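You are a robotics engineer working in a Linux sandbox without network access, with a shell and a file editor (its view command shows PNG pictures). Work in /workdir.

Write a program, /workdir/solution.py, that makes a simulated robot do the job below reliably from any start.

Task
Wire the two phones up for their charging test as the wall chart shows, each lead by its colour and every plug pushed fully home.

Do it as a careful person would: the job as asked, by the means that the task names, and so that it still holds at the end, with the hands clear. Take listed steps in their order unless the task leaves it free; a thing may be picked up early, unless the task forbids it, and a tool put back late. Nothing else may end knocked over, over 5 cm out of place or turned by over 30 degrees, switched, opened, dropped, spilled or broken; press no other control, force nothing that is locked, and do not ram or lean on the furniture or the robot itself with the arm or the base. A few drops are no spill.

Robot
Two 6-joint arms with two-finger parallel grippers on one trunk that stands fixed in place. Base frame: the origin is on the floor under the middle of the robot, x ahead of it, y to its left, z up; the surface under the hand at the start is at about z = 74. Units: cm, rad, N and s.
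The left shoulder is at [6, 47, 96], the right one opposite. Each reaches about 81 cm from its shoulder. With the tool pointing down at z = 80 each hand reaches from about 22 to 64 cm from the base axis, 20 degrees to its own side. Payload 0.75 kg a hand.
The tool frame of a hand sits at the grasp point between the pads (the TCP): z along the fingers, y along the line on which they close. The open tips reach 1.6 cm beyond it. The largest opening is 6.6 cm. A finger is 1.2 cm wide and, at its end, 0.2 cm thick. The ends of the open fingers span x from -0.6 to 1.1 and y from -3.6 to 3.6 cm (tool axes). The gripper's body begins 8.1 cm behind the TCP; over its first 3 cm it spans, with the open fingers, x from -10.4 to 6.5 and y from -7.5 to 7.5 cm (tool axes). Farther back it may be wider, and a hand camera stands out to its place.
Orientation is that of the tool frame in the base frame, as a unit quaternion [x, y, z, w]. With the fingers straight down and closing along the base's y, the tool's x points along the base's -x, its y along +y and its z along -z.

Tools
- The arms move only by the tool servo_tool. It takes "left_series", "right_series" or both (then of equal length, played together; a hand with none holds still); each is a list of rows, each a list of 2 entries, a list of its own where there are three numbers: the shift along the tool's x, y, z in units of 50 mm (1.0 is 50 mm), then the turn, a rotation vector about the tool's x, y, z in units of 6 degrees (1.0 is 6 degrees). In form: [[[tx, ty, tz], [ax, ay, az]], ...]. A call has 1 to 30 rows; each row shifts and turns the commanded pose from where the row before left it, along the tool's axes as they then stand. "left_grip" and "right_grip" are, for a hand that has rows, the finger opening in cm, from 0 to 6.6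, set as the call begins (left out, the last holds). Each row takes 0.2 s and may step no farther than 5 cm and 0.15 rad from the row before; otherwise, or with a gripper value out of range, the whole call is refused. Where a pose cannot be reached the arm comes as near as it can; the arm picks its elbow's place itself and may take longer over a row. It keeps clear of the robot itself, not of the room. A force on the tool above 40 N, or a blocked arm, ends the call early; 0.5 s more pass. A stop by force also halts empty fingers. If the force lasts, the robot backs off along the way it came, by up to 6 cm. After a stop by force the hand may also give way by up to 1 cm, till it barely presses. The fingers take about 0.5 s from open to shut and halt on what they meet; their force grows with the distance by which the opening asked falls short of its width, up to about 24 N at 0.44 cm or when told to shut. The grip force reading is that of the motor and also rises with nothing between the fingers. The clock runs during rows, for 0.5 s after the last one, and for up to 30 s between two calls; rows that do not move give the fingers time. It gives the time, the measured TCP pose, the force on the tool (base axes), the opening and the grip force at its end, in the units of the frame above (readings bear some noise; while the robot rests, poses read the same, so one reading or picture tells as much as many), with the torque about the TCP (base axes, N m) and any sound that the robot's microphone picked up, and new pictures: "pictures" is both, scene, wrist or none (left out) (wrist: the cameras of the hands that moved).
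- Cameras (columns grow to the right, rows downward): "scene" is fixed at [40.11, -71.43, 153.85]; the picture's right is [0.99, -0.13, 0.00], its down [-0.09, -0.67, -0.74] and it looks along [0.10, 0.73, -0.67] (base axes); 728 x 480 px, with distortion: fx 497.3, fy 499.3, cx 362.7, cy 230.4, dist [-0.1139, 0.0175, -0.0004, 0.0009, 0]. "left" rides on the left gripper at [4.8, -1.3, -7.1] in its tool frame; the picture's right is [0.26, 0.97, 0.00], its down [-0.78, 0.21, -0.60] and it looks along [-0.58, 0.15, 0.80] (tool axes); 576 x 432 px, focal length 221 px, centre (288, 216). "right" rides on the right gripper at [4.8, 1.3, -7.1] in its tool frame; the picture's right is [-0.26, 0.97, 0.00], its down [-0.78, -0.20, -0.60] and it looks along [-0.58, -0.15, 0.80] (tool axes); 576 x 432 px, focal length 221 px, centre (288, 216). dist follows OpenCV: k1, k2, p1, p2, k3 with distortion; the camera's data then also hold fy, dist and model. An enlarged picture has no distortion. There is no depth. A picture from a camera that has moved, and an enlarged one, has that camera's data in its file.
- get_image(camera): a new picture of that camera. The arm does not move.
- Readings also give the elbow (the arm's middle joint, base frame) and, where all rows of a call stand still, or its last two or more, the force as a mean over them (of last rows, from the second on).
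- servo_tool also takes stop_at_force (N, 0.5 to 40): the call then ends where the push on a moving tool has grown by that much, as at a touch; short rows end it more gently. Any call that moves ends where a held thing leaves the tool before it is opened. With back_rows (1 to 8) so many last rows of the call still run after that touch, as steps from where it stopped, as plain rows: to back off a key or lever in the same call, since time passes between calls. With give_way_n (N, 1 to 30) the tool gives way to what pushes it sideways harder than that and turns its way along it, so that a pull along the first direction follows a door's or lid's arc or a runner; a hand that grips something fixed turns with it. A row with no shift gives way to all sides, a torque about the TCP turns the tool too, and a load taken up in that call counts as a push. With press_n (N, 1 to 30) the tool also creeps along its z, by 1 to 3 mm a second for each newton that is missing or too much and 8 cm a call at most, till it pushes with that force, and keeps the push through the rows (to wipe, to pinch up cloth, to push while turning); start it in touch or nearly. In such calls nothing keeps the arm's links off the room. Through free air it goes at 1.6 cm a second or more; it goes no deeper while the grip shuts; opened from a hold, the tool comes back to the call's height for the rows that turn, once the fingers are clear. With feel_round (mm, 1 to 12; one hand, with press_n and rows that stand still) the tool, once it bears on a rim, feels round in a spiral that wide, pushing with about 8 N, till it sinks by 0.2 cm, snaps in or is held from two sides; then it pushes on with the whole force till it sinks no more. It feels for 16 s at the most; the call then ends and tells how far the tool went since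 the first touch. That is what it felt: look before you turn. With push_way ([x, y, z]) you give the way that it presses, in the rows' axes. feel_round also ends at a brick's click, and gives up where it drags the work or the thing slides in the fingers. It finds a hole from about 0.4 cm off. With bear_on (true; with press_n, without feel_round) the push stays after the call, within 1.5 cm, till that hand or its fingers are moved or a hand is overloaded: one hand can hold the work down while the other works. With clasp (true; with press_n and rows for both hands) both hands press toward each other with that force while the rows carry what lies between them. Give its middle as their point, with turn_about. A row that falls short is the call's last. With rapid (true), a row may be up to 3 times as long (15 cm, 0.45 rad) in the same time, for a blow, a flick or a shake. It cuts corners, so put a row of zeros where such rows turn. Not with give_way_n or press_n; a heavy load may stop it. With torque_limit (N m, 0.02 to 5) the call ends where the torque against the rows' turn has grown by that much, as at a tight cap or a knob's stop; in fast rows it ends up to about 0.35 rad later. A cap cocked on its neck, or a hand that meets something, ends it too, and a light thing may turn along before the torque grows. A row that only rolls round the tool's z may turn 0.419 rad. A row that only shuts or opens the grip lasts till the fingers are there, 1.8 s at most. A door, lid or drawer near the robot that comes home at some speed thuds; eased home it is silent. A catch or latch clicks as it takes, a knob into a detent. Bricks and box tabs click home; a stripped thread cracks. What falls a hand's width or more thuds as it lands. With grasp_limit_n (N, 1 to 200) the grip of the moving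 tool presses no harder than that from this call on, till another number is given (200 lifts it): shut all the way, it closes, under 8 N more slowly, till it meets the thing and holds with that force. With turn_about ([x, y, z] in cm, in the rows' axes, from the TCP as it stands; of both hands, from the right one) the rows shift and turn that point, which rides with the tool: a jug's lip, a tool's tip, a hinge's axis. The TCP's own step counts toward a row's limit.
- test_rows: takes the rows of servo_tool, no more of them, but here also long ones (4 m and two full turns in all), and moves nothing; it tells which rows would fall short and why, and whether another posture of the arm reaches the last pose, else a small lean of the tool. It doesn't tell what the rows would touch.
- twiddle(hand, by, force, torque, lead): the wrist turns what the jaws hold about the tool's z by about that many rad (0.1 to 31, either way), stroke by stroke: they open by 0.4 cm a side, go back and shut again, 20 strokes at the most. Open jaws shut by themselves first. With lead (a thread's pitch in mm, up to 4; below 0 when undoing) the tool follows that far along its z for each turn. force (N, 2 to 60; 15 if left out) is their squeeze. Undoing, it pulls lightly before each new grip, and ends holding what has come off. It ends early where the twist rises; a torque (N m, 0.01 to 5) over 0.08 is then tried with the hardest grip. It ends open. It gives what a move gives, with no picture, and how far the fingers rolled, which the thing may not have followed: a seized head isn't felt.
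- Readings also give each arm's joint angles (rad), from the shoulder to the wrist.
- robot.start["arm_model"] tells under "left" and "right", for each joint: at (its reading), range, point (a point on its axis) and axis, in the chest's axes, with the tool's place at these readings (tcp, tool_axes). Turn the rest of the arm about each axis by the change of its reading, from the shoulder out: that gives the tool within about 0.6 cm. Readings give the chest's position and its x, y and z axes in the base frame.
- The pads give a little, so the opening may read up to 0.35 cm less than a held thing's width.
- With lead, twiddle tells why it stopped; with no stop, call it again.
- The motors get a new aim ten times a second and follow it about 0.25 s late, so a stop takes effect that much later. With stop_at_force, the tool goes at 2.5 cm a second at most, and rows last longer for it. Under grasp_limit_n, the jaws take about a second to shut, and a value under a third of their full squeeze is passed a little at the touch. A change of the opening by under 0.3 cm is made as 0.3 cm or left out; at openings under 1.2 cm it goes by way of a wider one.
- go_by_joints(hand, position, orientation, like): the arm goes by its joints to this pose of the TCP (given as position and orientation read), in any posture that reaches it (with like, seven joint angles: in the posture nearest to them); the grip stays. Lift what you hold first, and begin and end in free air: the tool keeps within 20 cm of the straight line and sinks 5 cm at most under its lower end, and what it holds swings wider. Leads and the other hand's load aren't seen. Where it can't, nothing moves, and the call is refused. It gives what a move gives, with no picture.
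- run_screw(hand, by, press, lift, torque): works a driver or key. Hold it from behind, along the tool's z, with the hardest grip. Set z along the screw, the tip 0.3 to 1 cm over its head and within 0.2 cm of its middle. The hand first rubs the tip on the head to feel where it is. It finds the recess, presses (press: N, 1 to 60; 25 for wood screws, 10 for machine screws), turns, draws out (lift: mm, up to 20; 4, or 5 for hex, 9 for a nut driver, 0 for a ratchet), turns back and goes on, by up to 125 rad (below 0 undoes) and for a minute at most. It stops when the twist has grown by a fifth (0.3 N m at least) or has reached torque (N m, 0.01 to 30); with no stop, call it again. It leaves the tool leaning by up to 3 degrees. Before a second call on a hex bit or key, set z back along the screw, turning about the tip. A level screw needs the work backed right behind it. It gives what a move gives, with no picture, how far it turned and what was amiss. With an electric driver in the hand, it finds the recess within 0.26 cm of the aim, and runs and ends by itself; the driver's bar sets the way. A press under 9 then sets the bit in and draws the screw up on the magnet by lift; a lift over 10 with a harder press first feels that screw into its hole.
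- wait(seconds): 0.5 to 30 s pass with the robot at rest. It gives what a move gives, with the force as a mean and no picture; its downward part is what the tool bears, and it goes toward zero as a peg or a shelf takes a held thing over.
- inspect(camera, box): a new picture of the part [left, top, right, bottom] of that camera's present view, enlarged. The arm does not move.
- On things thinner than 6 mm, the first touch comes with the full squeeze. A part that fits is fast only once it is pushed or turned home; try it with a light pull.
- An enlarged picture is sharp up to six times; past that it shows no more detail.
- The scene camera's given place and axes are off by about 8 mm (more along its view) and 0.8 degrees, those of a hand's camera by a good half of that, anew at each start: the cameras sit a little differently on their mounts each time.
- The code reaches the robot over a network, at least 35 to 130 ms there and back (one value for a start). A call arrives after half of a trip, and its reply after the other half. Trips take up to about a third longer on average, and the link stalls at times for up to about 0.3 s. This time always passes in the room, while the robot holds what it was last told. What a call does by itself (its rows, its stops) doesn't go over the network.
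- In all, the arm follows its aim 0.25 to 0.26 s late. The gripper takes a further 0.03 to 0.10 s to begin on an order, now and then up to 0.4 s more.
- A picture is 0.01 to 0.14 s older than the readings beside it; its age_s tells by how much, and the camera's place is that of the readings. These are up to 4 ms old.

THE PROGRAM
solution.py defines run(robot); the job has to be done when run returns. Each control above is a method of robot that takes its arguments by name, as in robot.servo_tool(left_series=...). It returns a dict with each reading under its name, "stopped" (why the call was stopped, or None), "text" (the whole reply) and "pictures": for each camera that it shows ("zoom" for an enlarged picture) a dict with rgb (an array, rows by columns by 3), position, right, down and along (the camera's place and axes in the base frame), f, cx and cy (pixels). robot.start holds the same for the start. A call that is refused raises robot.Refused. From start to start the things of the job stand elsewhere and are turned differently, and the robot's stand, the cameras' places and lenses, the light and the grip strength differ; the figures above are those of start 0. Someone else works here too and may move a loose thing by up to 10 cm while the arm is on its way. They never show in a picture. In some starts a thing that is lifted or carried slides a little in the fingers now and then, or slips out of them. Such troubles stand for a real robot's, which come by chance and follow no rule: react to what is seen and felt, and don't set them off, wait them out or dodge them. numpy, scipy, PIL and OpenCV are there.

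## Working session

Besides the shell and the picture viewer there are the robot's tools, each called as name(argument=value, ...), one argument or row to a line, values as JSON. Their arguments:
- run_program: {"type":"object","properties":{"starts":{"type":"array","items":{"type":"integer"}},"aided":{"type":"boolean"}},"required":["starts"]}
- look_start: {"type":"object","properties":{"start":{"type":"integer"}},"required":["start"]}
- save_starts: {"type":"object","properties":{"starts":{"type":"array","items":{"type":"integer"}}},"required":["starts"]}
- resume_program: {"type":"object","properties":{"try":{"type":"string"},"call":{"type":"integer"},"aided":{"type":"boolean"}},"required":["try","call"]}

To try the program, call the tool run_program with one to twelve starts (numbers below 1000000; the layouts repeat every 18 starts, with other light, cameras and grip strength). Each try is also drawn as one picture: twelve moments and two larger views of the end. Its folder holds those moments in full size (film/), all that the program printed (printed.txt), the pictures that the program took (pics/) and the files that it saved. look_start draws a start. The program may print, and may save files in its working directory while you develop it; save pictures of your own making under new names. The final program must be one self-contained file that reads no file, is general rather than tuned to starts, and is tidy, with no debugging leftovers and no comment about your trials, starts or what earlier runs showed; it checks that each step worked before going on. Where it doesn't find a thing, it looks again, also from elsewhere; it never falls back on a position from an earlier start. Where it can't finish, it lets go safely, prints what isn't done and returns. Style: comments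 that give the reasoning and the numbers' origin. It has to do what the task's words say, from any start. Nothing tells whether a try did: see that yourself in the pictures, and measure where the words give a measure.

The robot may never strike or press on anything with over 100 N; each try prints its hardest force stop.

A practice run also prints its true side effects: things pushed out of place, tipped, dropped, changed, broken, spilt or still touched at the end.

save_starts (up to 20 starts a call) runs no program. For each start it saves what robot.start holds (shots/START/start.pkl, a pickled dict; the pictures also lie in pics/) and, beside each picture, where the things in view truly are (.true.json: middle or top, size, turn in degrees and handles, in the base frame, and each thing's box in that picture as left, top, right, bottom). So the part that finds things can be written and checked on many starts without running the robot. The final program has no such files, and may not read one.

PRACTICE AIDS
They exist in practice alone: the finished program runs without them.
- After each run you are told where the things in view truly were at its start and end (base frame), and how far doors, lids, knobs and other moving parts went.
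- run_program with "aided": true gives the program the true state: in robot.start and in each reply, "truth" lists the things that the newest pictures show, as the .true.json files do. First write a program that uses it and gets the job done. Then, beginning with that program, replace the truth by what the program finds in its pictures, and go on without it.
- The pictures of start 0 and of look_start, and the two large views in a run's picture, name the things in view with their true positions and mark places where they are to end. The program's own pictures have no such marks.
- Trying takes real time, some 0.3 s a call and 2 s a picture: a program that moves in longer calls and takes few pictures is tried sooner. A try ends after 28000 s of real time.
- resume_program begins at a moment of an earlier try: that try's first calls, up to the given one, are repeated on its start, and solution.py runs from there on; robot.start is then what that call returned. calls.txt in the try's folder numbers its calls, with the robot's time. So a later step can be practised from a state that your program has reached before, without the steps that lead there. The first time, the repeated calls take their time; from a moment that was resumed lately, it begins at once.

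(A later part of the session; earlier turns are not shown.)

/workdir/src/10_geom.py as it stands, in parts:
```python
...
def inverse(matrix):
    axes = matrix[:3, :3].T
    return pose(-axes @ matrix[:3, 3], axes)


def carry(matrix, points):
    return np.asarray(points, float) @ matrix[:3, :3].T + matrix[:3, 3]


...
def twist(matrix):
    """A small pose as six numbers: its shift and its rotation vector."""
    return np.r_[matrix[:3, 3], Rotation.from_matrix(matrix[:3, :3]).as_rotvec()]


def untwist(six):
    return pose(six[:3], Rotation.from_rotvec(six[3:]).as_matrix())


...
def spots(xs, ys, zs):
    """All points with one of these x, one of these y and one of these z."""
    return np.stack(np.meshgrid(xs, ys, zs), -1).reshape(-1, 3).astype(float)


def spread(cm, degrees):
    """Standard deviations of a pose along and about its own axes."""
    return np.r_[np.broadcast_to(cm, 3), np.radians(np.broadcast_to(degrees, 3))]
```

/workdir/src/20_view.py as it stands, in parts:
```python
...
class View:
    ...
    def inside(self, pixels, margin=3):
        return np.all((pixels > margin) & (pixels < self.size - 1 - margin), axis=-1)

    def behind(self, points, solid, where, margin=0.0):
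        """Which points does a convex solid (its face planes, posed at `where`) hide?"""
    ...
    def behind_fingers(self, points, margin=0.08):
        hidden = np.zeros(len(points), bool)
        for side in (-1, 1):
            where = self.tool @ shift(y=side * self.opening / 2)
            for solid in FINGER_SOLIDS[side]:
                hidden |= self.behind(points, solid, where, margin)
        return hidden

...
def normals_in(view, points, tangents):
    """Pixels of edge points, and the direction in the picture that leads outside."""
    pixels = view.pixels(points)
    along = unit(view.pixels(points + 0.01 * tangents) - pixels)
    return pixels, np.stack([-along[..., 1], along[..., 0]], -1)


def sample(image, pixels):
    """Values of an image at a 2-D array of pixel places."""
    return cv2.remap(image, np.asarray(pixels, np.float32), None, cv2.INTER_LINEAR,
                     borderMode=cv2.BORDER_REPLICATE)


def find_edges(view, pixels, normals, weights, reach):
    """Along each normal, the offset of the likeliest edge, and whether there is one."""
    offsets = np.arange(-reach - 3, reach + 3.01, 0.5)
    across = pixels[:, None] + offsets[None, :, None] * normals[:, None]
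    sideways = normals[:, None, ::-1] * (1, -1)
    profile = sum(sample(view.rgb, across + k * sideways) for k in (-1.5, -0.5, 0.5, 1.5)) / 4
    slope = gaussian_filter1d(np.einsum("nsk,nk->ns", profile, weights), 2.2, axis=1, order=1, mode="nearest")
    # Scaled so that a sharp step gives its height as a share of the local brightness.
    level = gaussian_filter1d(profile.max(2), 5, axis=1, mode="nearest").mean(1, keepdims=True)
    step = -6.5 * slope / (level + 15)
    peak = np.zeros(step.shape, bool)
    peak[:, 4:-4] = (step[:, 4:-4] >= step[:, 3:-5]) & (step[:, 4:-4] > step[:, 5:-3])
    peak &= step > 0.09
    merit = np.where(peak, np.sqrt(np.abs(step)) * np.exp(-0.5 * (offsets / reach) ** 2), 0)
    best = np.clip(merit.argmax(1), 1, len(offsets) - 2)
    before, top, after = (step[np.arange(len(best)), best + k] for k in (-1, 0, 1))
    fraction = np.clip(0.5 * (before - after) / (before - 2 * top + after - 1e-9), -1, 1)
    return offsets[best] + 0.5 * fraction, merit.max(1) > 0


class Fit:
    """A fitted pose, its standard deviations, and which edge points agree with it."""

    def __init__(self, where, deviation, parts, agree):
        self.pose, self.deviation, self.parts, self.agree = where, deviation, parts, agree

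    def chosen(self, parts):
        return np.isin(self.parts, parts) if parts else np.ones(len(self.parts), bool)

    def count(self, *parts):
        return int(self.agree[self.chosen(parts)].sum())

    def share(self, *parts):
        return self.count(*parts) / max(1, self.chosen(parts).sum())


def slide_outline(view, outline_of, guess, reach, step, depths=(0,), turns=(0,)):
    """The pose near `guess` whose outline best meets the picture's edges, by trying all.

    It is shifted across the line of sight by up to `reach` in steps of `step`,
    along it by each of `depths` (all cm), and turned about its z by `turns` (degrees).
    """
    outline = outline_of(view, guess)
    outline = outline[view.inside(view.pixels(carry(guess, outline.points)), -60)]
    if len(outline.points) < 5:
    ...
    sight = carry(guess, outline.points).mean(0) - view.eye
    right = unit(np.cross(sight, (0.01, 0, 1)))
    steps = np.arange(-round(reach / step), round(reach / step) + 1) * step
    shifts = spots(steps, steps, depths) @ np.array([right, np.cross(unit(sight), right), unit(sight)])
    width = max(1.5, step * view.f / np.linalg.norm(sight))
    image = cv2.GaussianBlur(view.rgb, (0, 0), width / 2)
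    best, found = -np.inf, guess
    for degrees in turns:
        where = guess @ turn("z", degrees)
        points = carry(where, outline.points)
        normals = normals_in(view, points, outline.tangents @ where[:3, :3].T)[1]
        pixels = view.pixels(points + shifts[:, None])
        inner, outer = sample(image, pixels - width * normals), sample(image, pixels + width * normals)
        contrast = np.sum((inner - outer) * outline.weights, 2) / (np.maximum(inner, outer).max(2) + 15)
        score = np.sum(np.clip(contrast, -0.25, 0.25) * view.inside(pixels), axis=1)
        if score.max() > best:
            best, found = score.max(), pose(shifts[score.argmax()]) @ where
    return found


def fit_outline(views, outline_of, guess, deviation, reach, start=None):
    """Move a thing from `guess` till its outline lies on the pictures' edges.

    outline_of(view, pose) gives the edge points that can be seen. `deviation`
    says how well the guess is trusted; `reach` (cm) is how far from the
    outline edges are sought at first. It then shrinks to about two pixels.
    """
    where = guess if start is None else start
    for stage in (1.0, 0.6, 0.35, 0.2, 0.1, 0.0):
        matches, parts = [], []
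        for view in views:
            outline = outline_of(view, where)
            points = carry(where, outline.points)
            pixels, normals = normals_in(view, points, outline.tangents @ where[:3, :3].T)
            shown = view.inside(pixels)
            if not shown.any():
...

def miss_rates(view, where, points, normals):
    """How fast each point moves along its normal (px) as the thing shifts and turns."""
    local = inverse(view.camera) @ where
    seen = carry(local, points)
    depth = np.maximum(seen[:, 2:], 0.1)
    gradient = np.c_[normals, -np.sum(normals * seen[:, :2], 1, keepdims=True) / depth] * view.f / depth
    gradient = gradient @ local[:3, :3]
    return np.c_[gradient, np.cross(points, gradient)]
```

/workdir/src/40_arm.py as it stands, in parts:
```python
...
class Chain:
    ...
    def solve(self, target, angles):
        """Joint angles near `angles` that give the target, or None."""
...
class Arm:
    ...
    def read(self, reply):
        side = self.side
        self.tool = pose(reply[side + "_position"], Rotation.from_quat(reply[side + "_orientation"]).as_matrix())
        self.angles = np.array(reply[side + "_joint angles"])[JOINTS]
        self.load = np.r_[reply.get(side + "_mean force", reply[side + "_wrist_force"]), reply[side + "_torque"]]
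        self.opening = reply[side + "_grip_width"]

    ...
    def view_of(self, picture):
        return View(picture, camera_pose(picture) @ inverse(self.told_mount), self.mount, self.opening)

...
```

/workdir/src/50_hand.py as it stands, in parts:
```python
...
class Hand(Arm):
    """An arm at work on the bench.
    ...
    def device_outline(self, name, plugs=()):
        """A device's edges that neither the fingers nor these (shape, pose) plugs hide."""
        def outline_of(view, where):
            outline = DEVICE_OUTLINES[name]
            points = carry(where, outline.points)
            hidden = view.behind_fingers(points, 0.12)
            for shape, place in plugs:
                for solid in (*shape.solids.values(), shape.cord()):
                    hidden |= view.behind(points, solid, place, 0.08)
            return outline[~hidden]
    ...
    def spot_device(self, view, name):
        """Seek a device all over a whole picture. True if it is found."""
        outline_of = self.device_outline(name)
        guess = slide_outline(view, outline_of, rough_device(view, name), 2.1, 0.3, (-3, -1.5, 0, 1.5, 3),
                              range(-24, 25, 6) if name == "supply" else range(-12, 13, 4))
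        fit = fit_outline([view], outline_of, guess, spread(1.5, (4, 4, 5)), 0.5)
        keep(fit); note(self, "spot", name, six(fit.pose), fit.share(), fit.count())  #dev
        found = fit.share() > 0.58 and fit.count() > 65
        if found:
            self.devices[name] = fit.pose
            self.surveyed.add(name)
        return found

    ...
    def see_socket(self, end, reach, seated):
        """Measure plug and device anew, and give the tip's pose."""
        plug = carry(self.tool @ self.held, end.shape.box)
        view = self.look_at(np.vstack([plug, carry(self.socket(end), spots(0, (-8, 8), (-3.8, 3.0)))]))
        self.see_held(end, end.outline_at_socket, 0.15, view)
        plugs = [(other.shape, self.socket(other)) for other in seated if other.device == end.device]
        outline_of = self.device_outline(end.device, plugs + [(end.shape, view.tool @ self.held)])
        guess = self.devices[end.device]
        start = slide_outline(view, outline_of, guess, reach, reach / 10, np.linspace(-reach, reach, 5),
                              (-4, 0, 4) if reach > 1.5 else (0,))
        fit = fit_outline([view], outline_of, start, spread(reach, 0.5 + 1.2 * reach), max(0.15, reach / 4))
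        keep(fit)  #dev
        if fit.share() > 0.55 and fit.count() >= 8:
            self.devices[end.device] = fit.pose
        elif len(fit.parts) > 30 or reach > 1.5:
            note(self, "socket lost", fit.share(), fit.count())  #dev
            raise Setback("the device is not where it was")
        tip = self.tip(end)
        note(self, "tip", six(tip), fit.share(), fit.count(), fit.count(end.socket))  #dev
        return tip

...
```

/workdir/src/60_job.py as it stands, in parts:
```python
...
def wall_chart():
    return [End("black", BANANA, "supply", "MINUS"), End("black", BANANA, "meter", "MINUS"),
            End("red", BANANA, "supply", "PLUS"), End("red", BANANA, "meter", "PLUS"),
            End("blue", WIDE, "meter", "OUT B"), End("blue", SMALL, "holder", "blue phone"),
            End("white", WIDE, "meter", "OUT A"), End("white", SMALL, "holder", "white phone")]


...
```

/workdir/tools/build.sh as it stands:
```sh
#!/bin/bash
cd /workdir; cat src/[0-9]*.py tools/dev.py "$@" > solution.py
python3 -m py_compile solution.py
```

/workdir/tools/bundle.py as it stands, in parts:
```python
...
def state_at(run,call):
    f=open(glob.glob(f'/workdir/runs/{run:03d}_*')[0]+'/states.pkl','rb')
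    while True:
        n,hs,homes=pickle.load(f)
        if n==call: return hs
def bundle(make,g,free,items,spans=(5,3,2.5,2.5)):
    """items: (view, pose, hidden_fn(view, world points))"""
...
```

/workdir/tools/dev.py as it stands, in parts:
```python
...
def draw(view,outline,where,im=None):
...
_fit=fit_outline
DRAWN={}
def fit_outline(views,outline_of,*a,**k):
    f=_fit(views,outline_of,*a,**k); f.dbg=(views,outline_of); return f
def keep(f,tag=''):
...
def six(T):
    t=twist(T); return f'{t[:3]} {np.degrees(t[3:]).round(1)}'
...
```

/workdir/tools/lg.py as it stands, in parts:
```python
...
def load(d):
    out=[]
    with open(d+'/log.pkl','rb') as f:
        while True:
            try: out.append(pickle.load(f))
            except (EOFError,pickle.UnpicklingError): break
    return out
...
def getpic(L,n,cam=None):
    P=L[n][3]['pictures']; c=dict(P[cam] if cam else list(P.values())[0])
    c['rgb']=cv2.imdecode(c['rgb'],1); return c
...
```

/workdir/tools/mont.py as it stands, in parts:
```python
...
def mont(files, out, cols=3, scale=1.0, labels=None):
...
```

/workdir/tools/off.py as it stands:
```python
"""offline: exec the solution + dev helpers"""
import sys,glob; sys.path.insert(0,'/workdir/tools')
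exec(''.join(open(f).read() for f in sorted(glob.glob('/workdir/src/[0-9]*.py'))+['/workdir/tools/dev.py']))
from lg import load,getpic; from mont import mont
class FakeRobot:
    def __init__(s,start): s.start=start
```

View /workdir/view/a.png

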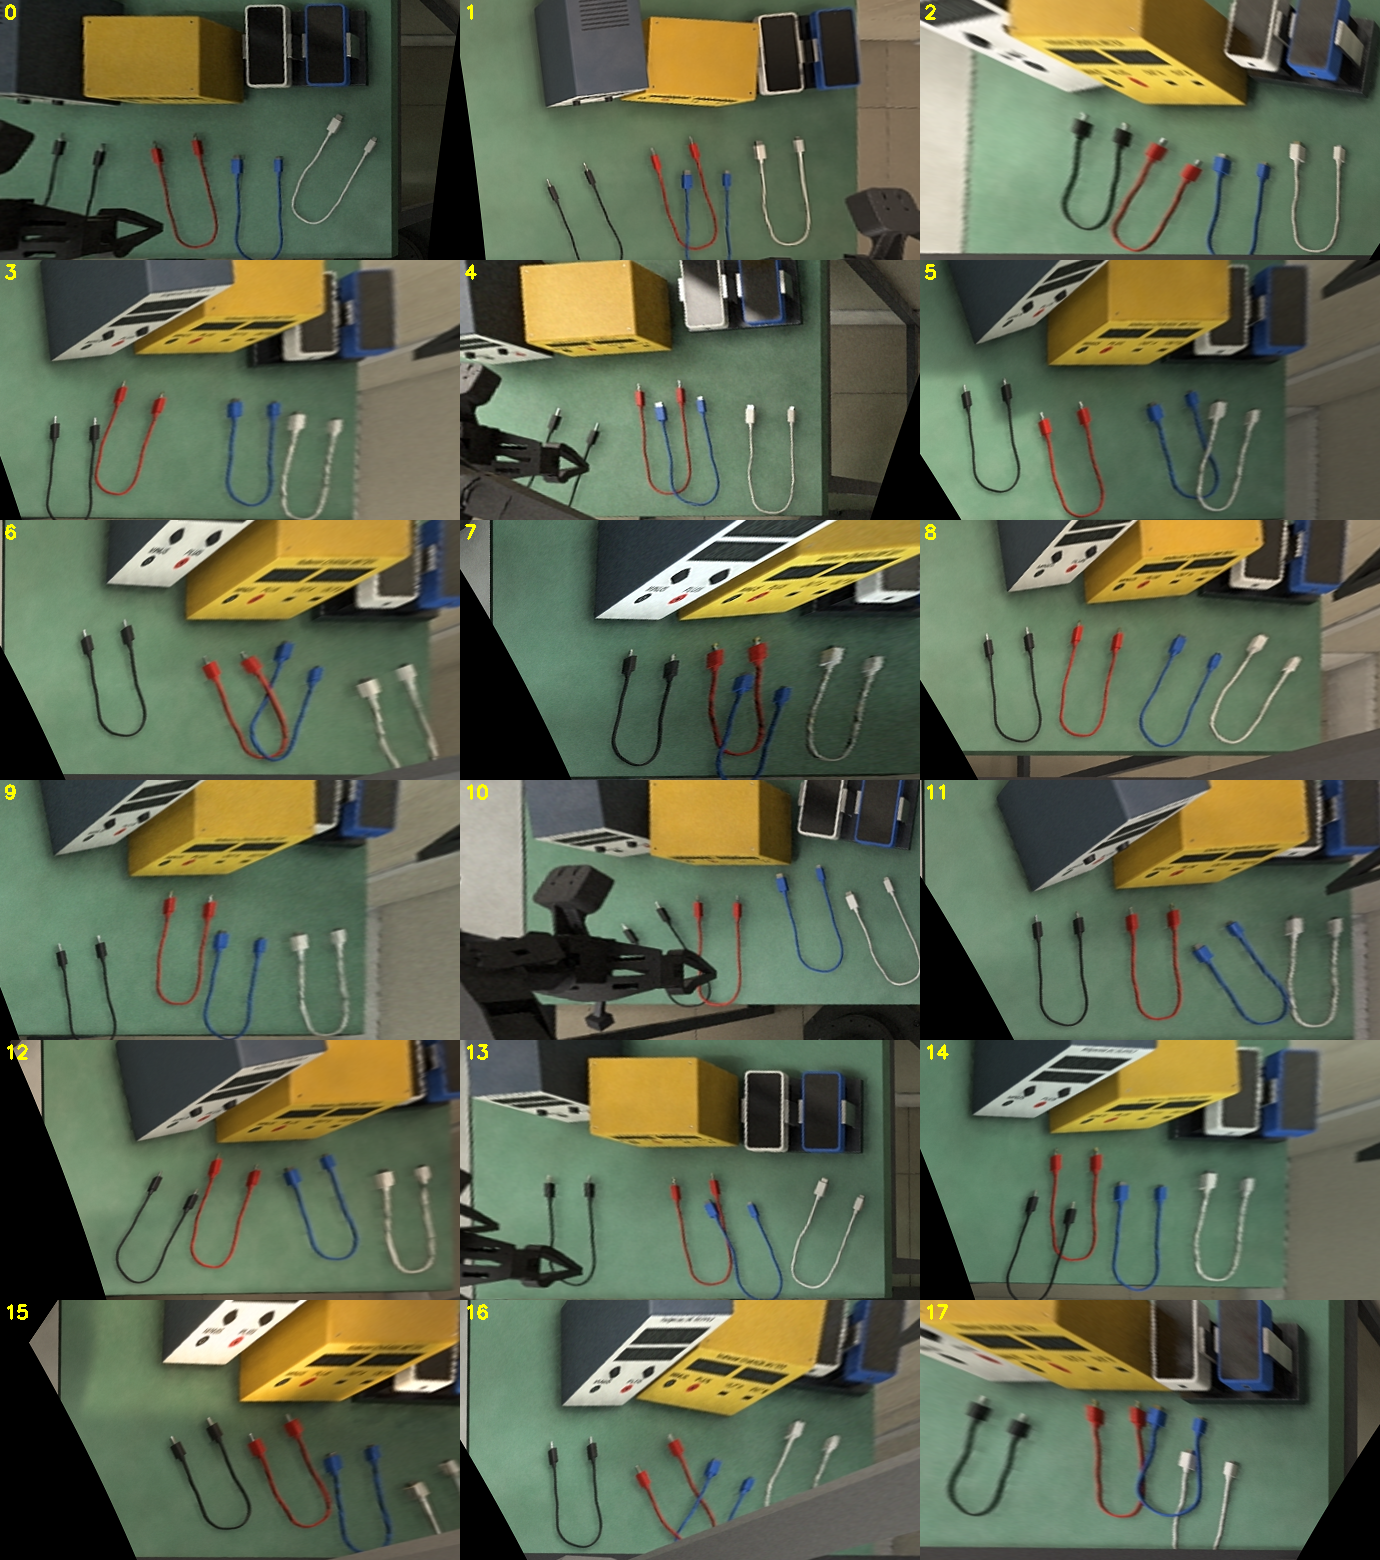

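```bash
cd /workdir && for d in runs/010_* runs/011_* runs/026_*; do echo $d $(stat -c '%y' $d/pics/* 2>/dev/null | sort | sed -n '1p;$p' | cut -c12-19) $(stat -c '%w %y' $d/log.pkl | cut -c12-19,47-55); done; ls runs/026_start0; tail -3 runs/026_start0/calls.txt; cat tools/t_plan.py
```

```text
runs/010_start18 00:00:00 00:00:00 13:37:54 13:38:05
runs/010_start19 00:00:00 00:00:00 13:37:34 13:37:45
runs/010_start20 00:00:00 00:00:00 13:37:53 13:38:03
runs/010_start21 00:00:00 00:00:00 13:38:14 13:38:24
runs/010_start22 00:00:00 00:00:00 13:37:54 13:38:04
runs/010_start23 00:00:00 00:00:00 13:38:12 13:38:22
runs/010_start24 00:00:00 00:00:00 13:38:15 13:38:24
runs/010_start25 00:00:00 00:00:00 13:37:53 13:38:03
runs/010_start26 00:00:00 00:00:00 13:37:32 13:37:43
runs/010_start27 00:00:00 00:00:00 13:37:34 13:37:44
runs/010_start28 00:00:00 00:00:00 13:37:34 13:37:44
runs/010_start29 00:00:00 00:00:00 13:38:13 13:38:23
runs/011_start2 00:00:00 00:00:00 13:46:15 13:47:43
runs/011_start25 00:00:00 00:00:00 13:46:16 13:47:43
runs/026_start0 00:00:00 00:00:00 15:24:46 15:43:01
calls.txt
dbg
film
film.png
log.pkl
notes.txt
pics
printed.txt
solution.py
states.pkl
549 908.2 s servo_tool
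550 912.1 s servo_tool
551 912.2 s get_image
exec(open('/workdir/tools/t_hold.py').read().split("if __name__")[0])
import time
def truth_plugs(n):
    th=sum((json.load(open(f))['things'] for f in glob.glob(f'/workdir/shots/{n}/pics/*.true.json')),[]); P={}
    for t in th:
        if t['name'].endswith('plug'):
            h=(t['yaw']+180)%180-90
            P.setdefault(t['name'],{})[tuple(t['centre'])]=upright(*t['centre'],h)@shift(x=1.1)
    return P

def devs(n):
    d=truth_devices(n); d.setdefault('holder',d['meter']@shift(1,-23.5,0)); return d
for n in range(18):
    st=pickle.load(open(f'/workdir/shots/{n}/start.pkl','rb')); d=devs(n); P=truth_plugs(n)
    J=Job(FakeRobot(st)); out=f'{n:2d}'; t0=time.time()
    for h in J.hands: h.devices=d; h.surveyed=set(d)
    for e in J.ends:
        ps=list(P.get(f'{e.colour} {e.shape.name.lower()} plug',{}).values())
        W={h:J.ways(h,e) for h in J.hands}; h=max(J.hands,key=W.get)
        if not W[h]: out+=' | NONE'; continue
        m,p,r=W[h][0]; top=m; tag='?'
        if ps:
            plug=max(ps,key=lambda p:p[1,3]*(1 if e.device=='supply' else -1))
            B={k:J.best_way(k,e,W[k],plug) for k in J.hands}; tag='*'
            for k in (h,h.twin):
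                if B[k][0]>.4*top: h=k; m,p,r=B[k]; tag=''; break
        out+=f" | {tag}{h.side[0].upper()}{m:.1f} {p}"+(f"/{r}" if r else '')
        if e.device=='meter':
            e.roll=r; h.twin.gap=-9; h.twin.best_hold(e,h.socket(e)@e.grip(p),h.twin.holds()); out+=f" g{h.twin.gap:.0f}"
    print(out,f'{time.time()-t0:.0f}s')
```

```bash
cd /workdir && cat tools/lg.py tools/t_tip.py; cp -r src old/src_026; python3 tools/lg.py 26 3 0.8 8 81 191 277 342 536
```

```text
import pickle, glob, numpy as np, json
from PIL import Image
def load(d):
    out=[]
    with open(d+'/log.pkl','rb') as f:
        while True:
            try: out.append(pickle.load(f))
            except (EOFError,pickle.UnpicklingError): break
    return out
def pic(d,n,cam=None):
    f=glob.glob(f'{d}/pics/{n:03d}_{cam or "*"}.png')[0]
    c=json.load(open(f[:-4]+'.json'))
    c={k:(np.array(v) if isinstance(v,list) else v) for k,v in c.items()}
    c['rgb']=np.array(Image.open(f).convert('RGB'))
    return c
import cv2
def getpic(L,n,cam=None):
    P=L[n][3]['pictures']; c=dict(P[cam] if cam else list(P.values())[0])
    c['rgb']=cv2.imdecode(c['rgb'],1); return c
if __name__=='__main__':
    import sys; from mont import mont
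    L=load(glob.glob(f'runs/{int(sys.argv[1]):03d}_*')[0]); ims=[];lab=[]
    for a in sys.argv[4:]:
        lo,hi=(map(int,a.split('-')) if '-' in a else (int(a),int(a)))
        for n in range(lo,min(hi+1,len(L))):
            for c in L[n][3]['pictures']: ims.append(getpic(L,n,c)['rgb']); lab.append(f'{n} {c}')
    mont(ims,'view/a.png',int(sys.argv[2]),float(sys.argv[3]),lab)
exec(open('/workdir/tools/bundle.py').read())
def redo(run,side,endi,calls,reaches,key):
    L=load(glob.glob(f'/workdir/runs/{run:03d}_*')[0]); st=dict(L[0][3],pictures={s:getpic(L,0,s) for s in('left','right')})
    class R(FakeRobot):
        def inspect(s,**k): return {'pictures':{'zoom':getpic(L,s.n)}}
        def get_image(s,**k): return {'pictures':{side:getpic(L,s.n)}}
    r=R(st); h=Hand(r,side); e=wall_chart()[endi]; i=side=='right'; first=True
    for n,reach in zip(calls,reaches):
        s=state_at(run,n-1)[i]; dv,held=h.devices,h.held; h.__dict__.update(s)
        if not first: h.devices,h.held=dv,held
        first=False; r.n=n; tip=h.see_socket(e,reach,[])
        T={t['name']:t for t in L[n][3]['truth'] if key(t)}
        pl=[t for k,t in T.items() if 'plug' in k][0]; dv=[t for k,t in T.items() if 'plug' not in k][0]
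        D=upright(*dv['centre'][:2],74,dv['yaw']+90)@shift({'holder':-7.6,'meter':-7}[e.device])@e.place
        P=upright(*pl['centre'],pl['yaw']+90)@turn('y',pl['tilt']-90)@shift((e.shape.length+.9+e.shape.tip)/2)
        print(n,six(tip),'true',six(inverse(D)@P))
os=__import__('os'); os.makedirs('/tmp/rp',exist_ok=True); os.chdir('/tmp/rp')
if __name__=='__main__':
    redo(13,'right',7,(255,258,260,262,264,267),(2.5,1,.4,.4,.4,.6),lambda t:'white small' in t['name'] or 'holder' in t['name'])
    redo(13,'left',4,(168,171,173,179),(2.5,1,.4,.6),lambda t:'blue wide' in t['name'] or 'meter' in t['name'])
```

View /workdir/view/a.png

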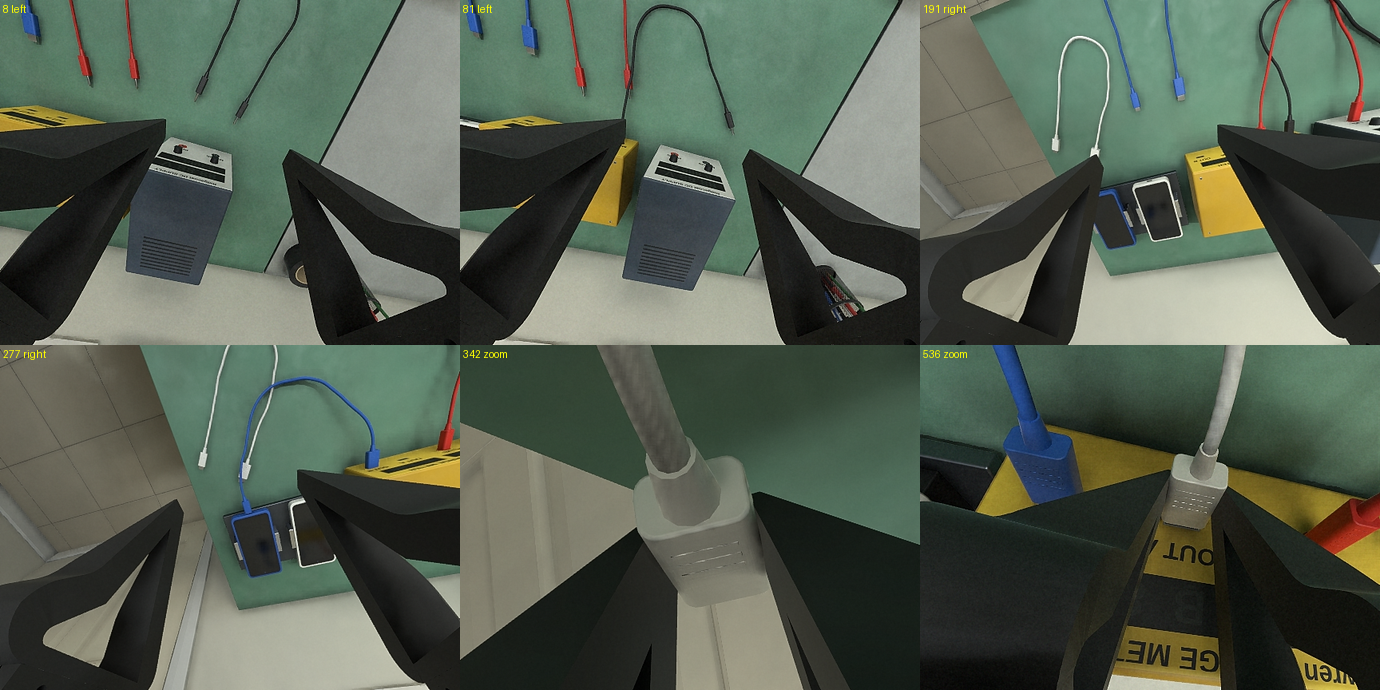

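```bash
cd /workdir && cat tools/bundle.py | head -30; python3 - <<'E'
import re
p='src/20_view.py'; s=open(p).read()
s=s.replace('''def find_edges(view, pixels, normals, weights, reach):
    """Along each normal, the offset of the likeliest edge, and whether there is one."""''','''def find_edges(view, pixels, normals, weights, reach, any_colour=False):
    """Along each normal, the offset of the likeliest edge, and whether there is one.

    With `any_colour`, a step of any other kind than the expected one also counts, though less.
    """''')
s=s.replace('''    slope = gaussian_filter1d(np.einsum("nsk,nk->ns", profile, weights), 2.2, axis=1, order=1, mode="nearest")
''','''    slopes = gaussian_filter1d(profile, 2.2, axis=1, order=1, mode="nearest")
    slope = np.einsum("nsk,nk->ns", slopes, weights)
    if any_colour:
        slope = np.minimum(slope, -0.6 * np.linalg.norm(slopes, axis=2))
''')
s=s.replace('def fit_outline(views, outline_of, guess, deviation, reach, start=None):','def fit_outline(view, outline_of, guess, deviation, reach, any_colour=False):')
a=s.index('    where = guess if start is None else start'); b=s.index('def miss_rates')
s=s[:a]+'''    where = guess
    for stage in (1.0, 0.6, 0.35, 0.2, 0.1, 0.0):
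        outline = outline_of(view, where)
        outline = outline[view.inside(view.pixels(carry(where, outline.points)))]
        if not len(outline.points):
            return Fit(guess, outline.parts, np.array([], bool))
        points = carry(where, outline.points)
        pixels, normals = normals_in(view, points, outline.tangents @ where[:3, :3].T)
        span = max(2.5, stage * reach * view.f / np.median(np.linalg.norm(points - view.eye, axis=1)))
        offsets, found = find_edges(view, pixels, normals, outline.weights, span, any_colour)
        targets = pixels + offsets[:, None] * normals
        for _ in range(4):
            misses = np.sum((targets - view.pixels(carry(where, outline.points))) * normals, 1)
            rates = miss_rates(view, where, outline.points, normals)
            # Cauchy weights drop stray edges. Neighbouring points err alike,
            # so each counts as if it were good to a pixel or so only.
            scale = max(0.6, span / 4)
            trust = found / (1 + (misses / scale) ** 2) / (2 * scale) ** 2
            information = np.diag(deviation ** -2.0) + (rates.T * trust) @ rates
            pull = rates.T @ (trust * misses) - twist(inverse(guess) @ where) / deviation ** 2
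            where = where @ untwist(np.linalg.solve(information, pull))
    return Fit(where, outline.parts, found & (np.abs(misses) < 1.2))


'''+s[b:]
a=s.index('class Fit:'); b=s.index('def slide_outline')
s=s[:a]+'''class Fit:
    """A fitted pose, with the count and the share of the edge points that agree with it."""

    def __init__(self, where, agree):
        self.pose = where
        self.count = int(agree.sum())
        self.share = self.count / max(1, len(agree))


'''+s[b:]
s=s.replace('Fit(guess, outline.parts, np.array([], bool))','Fit(guess, np.array([], bool))').replace('Fit(where, outline.parts, found','Fit(where, found')
s=s.replace('''        score = np.sum(np.clip(contrast, -0.25, 0.25) * view.inside(pixels), axis=1)
''','''        score = np.sum(np.clip(contrast, -0.25, 0.25) * view.inside(pixels), axis=1)
        # Along parallel edges all shifts score alike: there the guess should stand.
        score -= 0.5 * np.linalg.norm(shifts, axis=1) / reach
''')
s=s.replace("till its outline lies on the pictures' edges","till its outline lies on the picture's edges")
open(p,'w').write(s)
for p in ('src/40_arm.py','src/50_hand.py'):
    s=open(p).read()
    s=re.sub(r'fit_outline\(\[(\w+)\]',r'fit_outline(\1',s); s=s.replace('.share()','.share').replace('.count()','.count').replace(', fit.count(end.socket)','')
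    open(p,'w').write(s)
p='tools/dev.py'; s=open(p).read()
s=s.replace('''def fit_outline(views,outline_of,*a,**k):
    f=_fit(views,outline_of,*a,**k); f.dbg=(views,outline_of); return f''','''def fit_outline(view,outline_of,*a,**k):
    f=_fit(view,outline_of,*a,**k); f.dbg=([view],outline_of); return f''')
open(p,'w').write(s)
E
cat > tools/t_top.py <<'E'
exec(open('/workdir/tools/bundle.py').read())
import os; os.makedirs('/tmp/rp',exist_ok=True); os.chdir('/tmp/rp')
L=load(glob.glob('/workdir/runs/026_*')[0]); st=dict(L[0][3],pictures={s:getpic(L,0,s) for s in('left','right')})
ims=[]
for n,side,name in((8,'left','supply'),(81,'left','supply'),(34,'left','supply'),(191,'right','holder'),(277,'right','holder'),(237,'right','holder')):
    h=Hand(FakeRobot(st),side); h.__dict__.update(state_at(26,n-1)[side=='right']); v=h.view_of(getpic(L,n))
    o=h.device_outline(name); g=h.devices[name]
    s=slide_outline(v,o,g,4.0,0.3,(-2,0,2),(-4,0,4)); f=fit_outline(v,o,s,spread(1.5,4),0.5)
    print(n,six(g),six(f.pose),round(f.share,2),f.count,[(t['centre'],t['yaw']) for t in L[n][3]['truth'] if name in t['name']],v.eye)
    ims.append(draw(v,o(v,f.pose),f.pose))
mont(ims,'/workdir/view/a.png',3,0.8,None)
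E
python3 tools/t_top.py
```

```text
exec(open('/workdir/tools/off.py').read())
from scipy.optimize import least_squares
def state_at(run,call):
    f=open(glob.glob(f'/workdir/runs/{run:03d}_*')[0]+'/states.pkl','rb')
    while True:
        n,hs,homes=pickle.load(f)
        if n==call: return hs
def bundle(make,g,free,items,spans=(5,3,2.5,2.5)):
    """items: (view, pose, hidden_fn(view, world points))"""
    poses=[i[1] for i in items]
    for span in spans:
        M=[]
        o=make(g)
        for (v,_,hid),w in zip(items,poses):
            P=carry(w,o.points); px,nr=normals_in(v,P,o.tangents@w[:3,:3].T); ok=v.inside(px)&~hid(v,P)
            off,found=find_edges(v,px[ok],nr[ok],o.weights[ok],span); idx=np.flatnonzero(ok)[found]
            M.append((idx,(px[ok]+off[:,None]*nr[ok])[found],nr[ok][found]))
        def res(x):
            oo=make(dict(g,**dict(zip(free,x)))); out=[]
            for k,((v,w0,_),w,(idx,t,nr)) in enumerate(zip(items,poses,M)):
                ww=w@untwist(x[len(free)+6*k:][:6]); out+=[np.sum((v.pixels(carry(ww,oo.points[idx]))-t)*nr,1),twist(inverse(w0)@ww)/spread(1.5,3)]
            return np.concatenate(out)
        r=least_squares(res,np.r_[[g[k] for k in free],np.zeros(6*len(items))],loss='cauchy',f_scale=.6,max_nfev=12); x=r.x
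        g=dict(g,**dict(zip(free,x))); poses=[w@untwist(x[len(free)+6*k:][:6]) for k,w in enumerate(poses)]
    sd=np.sqrt(np.diag(np.linalg.pinv(r.jac.T@r.jac)))[:len(free)]*.5
    print({k:f'{g[k]:.3f}+-{s:.3f}' for k,s in zip(free,sd)},'med',np.median(np.abs(r.fun)))
    o=make(g); ims=[draw(v,o[~hid(v,carry(w,o.points))],w) for (v,_,hid),w in zip(items,poses)]
    return g,poses,ims
8 [52.43 25.49 75.18] [ 1.4 -2.9 -2.8] [51.56 27.24 73.73] [ 3.  -1.2 -2.4] 0.84 136 [([60.4, 25.3, 81.5], -92.0)] [ 39.89  28.31 108.04]
81 [52.42 25.49 75.21] [ 1.4 -2.9 -2.8] [51.75 27.18 74.02] [ 3.1 -1.6 -2.1] 0.89 167 [([60.4, 25.3, 81.5], -92.0)] [ 39.96  22.4  108.  ]
34 [52.42 25.49 75.21] [ 1.4 -2.9 -2.8] [51.44 26.69 75.56] [ 3.4 -2.8 -1.9] 0.92 80 [([60.4, 25.3, 81.5], -92.0)] [ 39.9   12.57 108.03]
191 [ 54.44 -17.35  74.94] [-1.1 -0.4  2.9] [ 54.46 -18.15  73.96] [-0.9 -1.3  1.3] 0.81 126 [([61.3, -17.6, 76.3], -89.0)] [ 37.82  -6.62 108.16]
277 [ 53.44 -17.26  74.01] [-1.4 -0.6  3.7] [ 53.93 -18.36  74.19] [-0.6  0.4  2.9] 0.84 121 [([61.3, -17.6, 76.3], -89.0)] [ 40.13 -22.28 107.97]
237 [ 54.44 -17.35  74.94] [-1.1 -0.4  2.9] [ 53.88 -18.33  74.18] [-0.6  0.4  2.9] 0.82 114 [([61.3, -17.6, 76.3], -89.0)] [ 40.13 -22.69 107.12]
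```

```bash
cd /workdir && cat > tools/t_held.py <<'E'
exec(open('/workdir/tools/bundle.py').read())
import os; os.makedirs('/tmp/rp',exist_ok=True); os.chdir('/tmp/rp')
L=load(glob.glob('/workdir/runs/026_*')[0]); st=dict(L[0][3],pictures={s:getpic(L,0,s) for s in('left','right')})
E=wall_chart(); ims=[]
for n,side,e in((45,'left',1),(92,'left',2),(155,'left',3),(201,'right',4),(247,'right',5),(288,'right',6),(342,'right',7),(371,'right',7),(393,'left',0),(438,'right',6),(456,'left',6),(475,'right',7)):
    h=Hand(FakeRobot(st),side); h.__dict__.update(state_at(26,n-1)[side=='right']); v=h.view_of(getpic(L,n)); end=E[e]
    g=v.tool@h.held; r=0.6; tr_=spread((r,r/5,r),(4*r,12*r,4*r))
    a=fit_outline(v,end.outline,g,tr_,0.15); b=fit_outline(v,end.outline,a.pose,spread((.2,.1,.2),(2,4,2)),0.06,True); c=fit_outline(v,end.outline,g,tr_,0.15,True)
    sh=end.shape; pts=carry(c.pose,spots(np.linspace(.25-sh.length,-.3,12),np.linspace(-.3,.3,7)*sh.width,sh.height/2))
    ok=~v.behind_fingers(pts,.05)&~v.behind(pts,sh.solids['sleeve'],c.pose,.05)
    col=np.log(sample(cv2.GaussianBlur(v.rgb,(0,0),3),v.pixels(pts[ok])[None])[0]+12); d=col-np.median(col,0)
    odd=np.abs(d-d.mean(1,keepdims=True)*.6).max(1)
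    print(n,*[f'| {six(inverse(g)@f.pose)} {f.share:.2f}' for f in(a,b,c)],np.percentile(odd,[50,80,90,100]))
    ims.append(draw(v,end.outline(v,c.pose),c.pose))
mont(ims,'/workdir/view/a.png',4,0.6,None)
E
python3 tools/t_held.py
```

```text
45 | [-0.06  0.01  0.  ] [-1.   2.1  0.7] 1.00 | [-0.06  0.01  0.  ] [-1.3  2.1  0.7] 1.00 | [-0.06  0.01  0.  ] [-1.   2.1  0.7] 1.00 [0.06 0.09 0.12 0.17]
92 | [0.01 0.03 0.  ] [ 1.2 -1.1  1. ] 0.44 | [-0.02  0.03  0.02] [ 1.6 -0.9  1.1] 0.60 | [-0.04  0.03  0.02] [ 0.8 -0.9  1.1] 0.66 [0.25 0.72 0.82 0.86]
155 | [-0.09  0.    0.16] [-0.9 -2.8 -0.1] 1.00 | [-0.1  -0.    0.17] [-1.1 -2.4 -0. ] 1.00 | [-0.11 -0.    0.17] [-0.9 -2.3  0. ] 1.00 [0.03 0.05 0.07 0.12]
201 | [-0.06 -0.01 -0.06] [ 0.5 -0.3 -0.3] 0.98 | [-0.09 -0.01 -0.04] [ 0.6 -0.2 -0.2] 0.95 | [-0.1  -0.01 -0.04] [ 0.5 -0.2 -0.2] 0.95 [0.1  0.16 0.17 0.18]
247 | [-0.05 -0.01 -0.02] [ 1.  -0.4  0.2] 0.89 | [-0.07 -0.   -0.01] [ 1.3 -0.2  0.3] 0.93 | [-0.08  0.   -0.01] [ 1.1 -0.   0.3] 0.95 [0.04 0.06 0.07 0.17]
288 | [0.18 0.04 0.  ] [ 0.5 -3.2  0.9] 0.35 | [0.16 0.06 0.02] [ 1.  -3.6  1.4] 0.51 | [-0.15  0.01  0.04] [-0.2 -1.9 -0. ] 0.53 [0.09 0.43 0.73 0.82]
342 | [ 0.08 -0.03 -0.09] [-1.6 -0.7 -0.5] 0.42 | [-0.01  0.02 -0.07] [-0.6  0.2  0.2] 0.78 | [-0.01  0.02 -0.07] [-0.4  0.2  0.3] 0.75 [0.03 0.05 0.06 0.07]
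371 | [ 0.04 -0.01 -0.06] [-1.6 -0.9 -0.1] 0.39 | [-0.    0.02 -0.06] [-1.4  0.1  0.3] 0.81 | [-0.03  0.02 -0.05] [-1.   0.2  0.3] 0.83 [0.03 0.05 0.05 0.06]
393 | [-0.19 -0.02  0.08] [-3.   0.5 -0.2] 1.00 | [-0.19 -0.02  0.08] [-4.   0.4 -0.3] 1.00 | [-0.19 -0.02  0.08] [-3.   0.5 -0.2] 1.00 [0.05 0.15 0.2  0.36]
438 | [-0.01  0.04 -0.04] [0.1 0.  0.4] 0.82 | [-0.01  0.04 -0.04] [0.1 0.1 0.4] 0.82 | [-0.01  0.04 -0.04] [0.1 0.  0.4] 0.82 [0.02 0.03 0.04 0.06]
456 | [-0.01 -0.08  0.12] [-0.6 -1.7 -3.6] 0.93 | [-0.01 -0.08  0.13] [-0.7 -1.7 -3.7] 0.96 | [-0.01 -0.08  0.12] [-0.6 -1.7 -3.6] 0.96 [0.09 0.18 0.21 0.24]
475 | [-0.13 -0.01  0.06] [ 0.8 -2.  -0.4] 0.82 | [-0.13 -0.01  0.06] [ 0.9 -2.  -0.4] 0.90 | [-0.13 -0.01  0.06] [ 0.8 -2.  -0.4] 0.90 [0.03 0.04 0.05 0.1 ]
```

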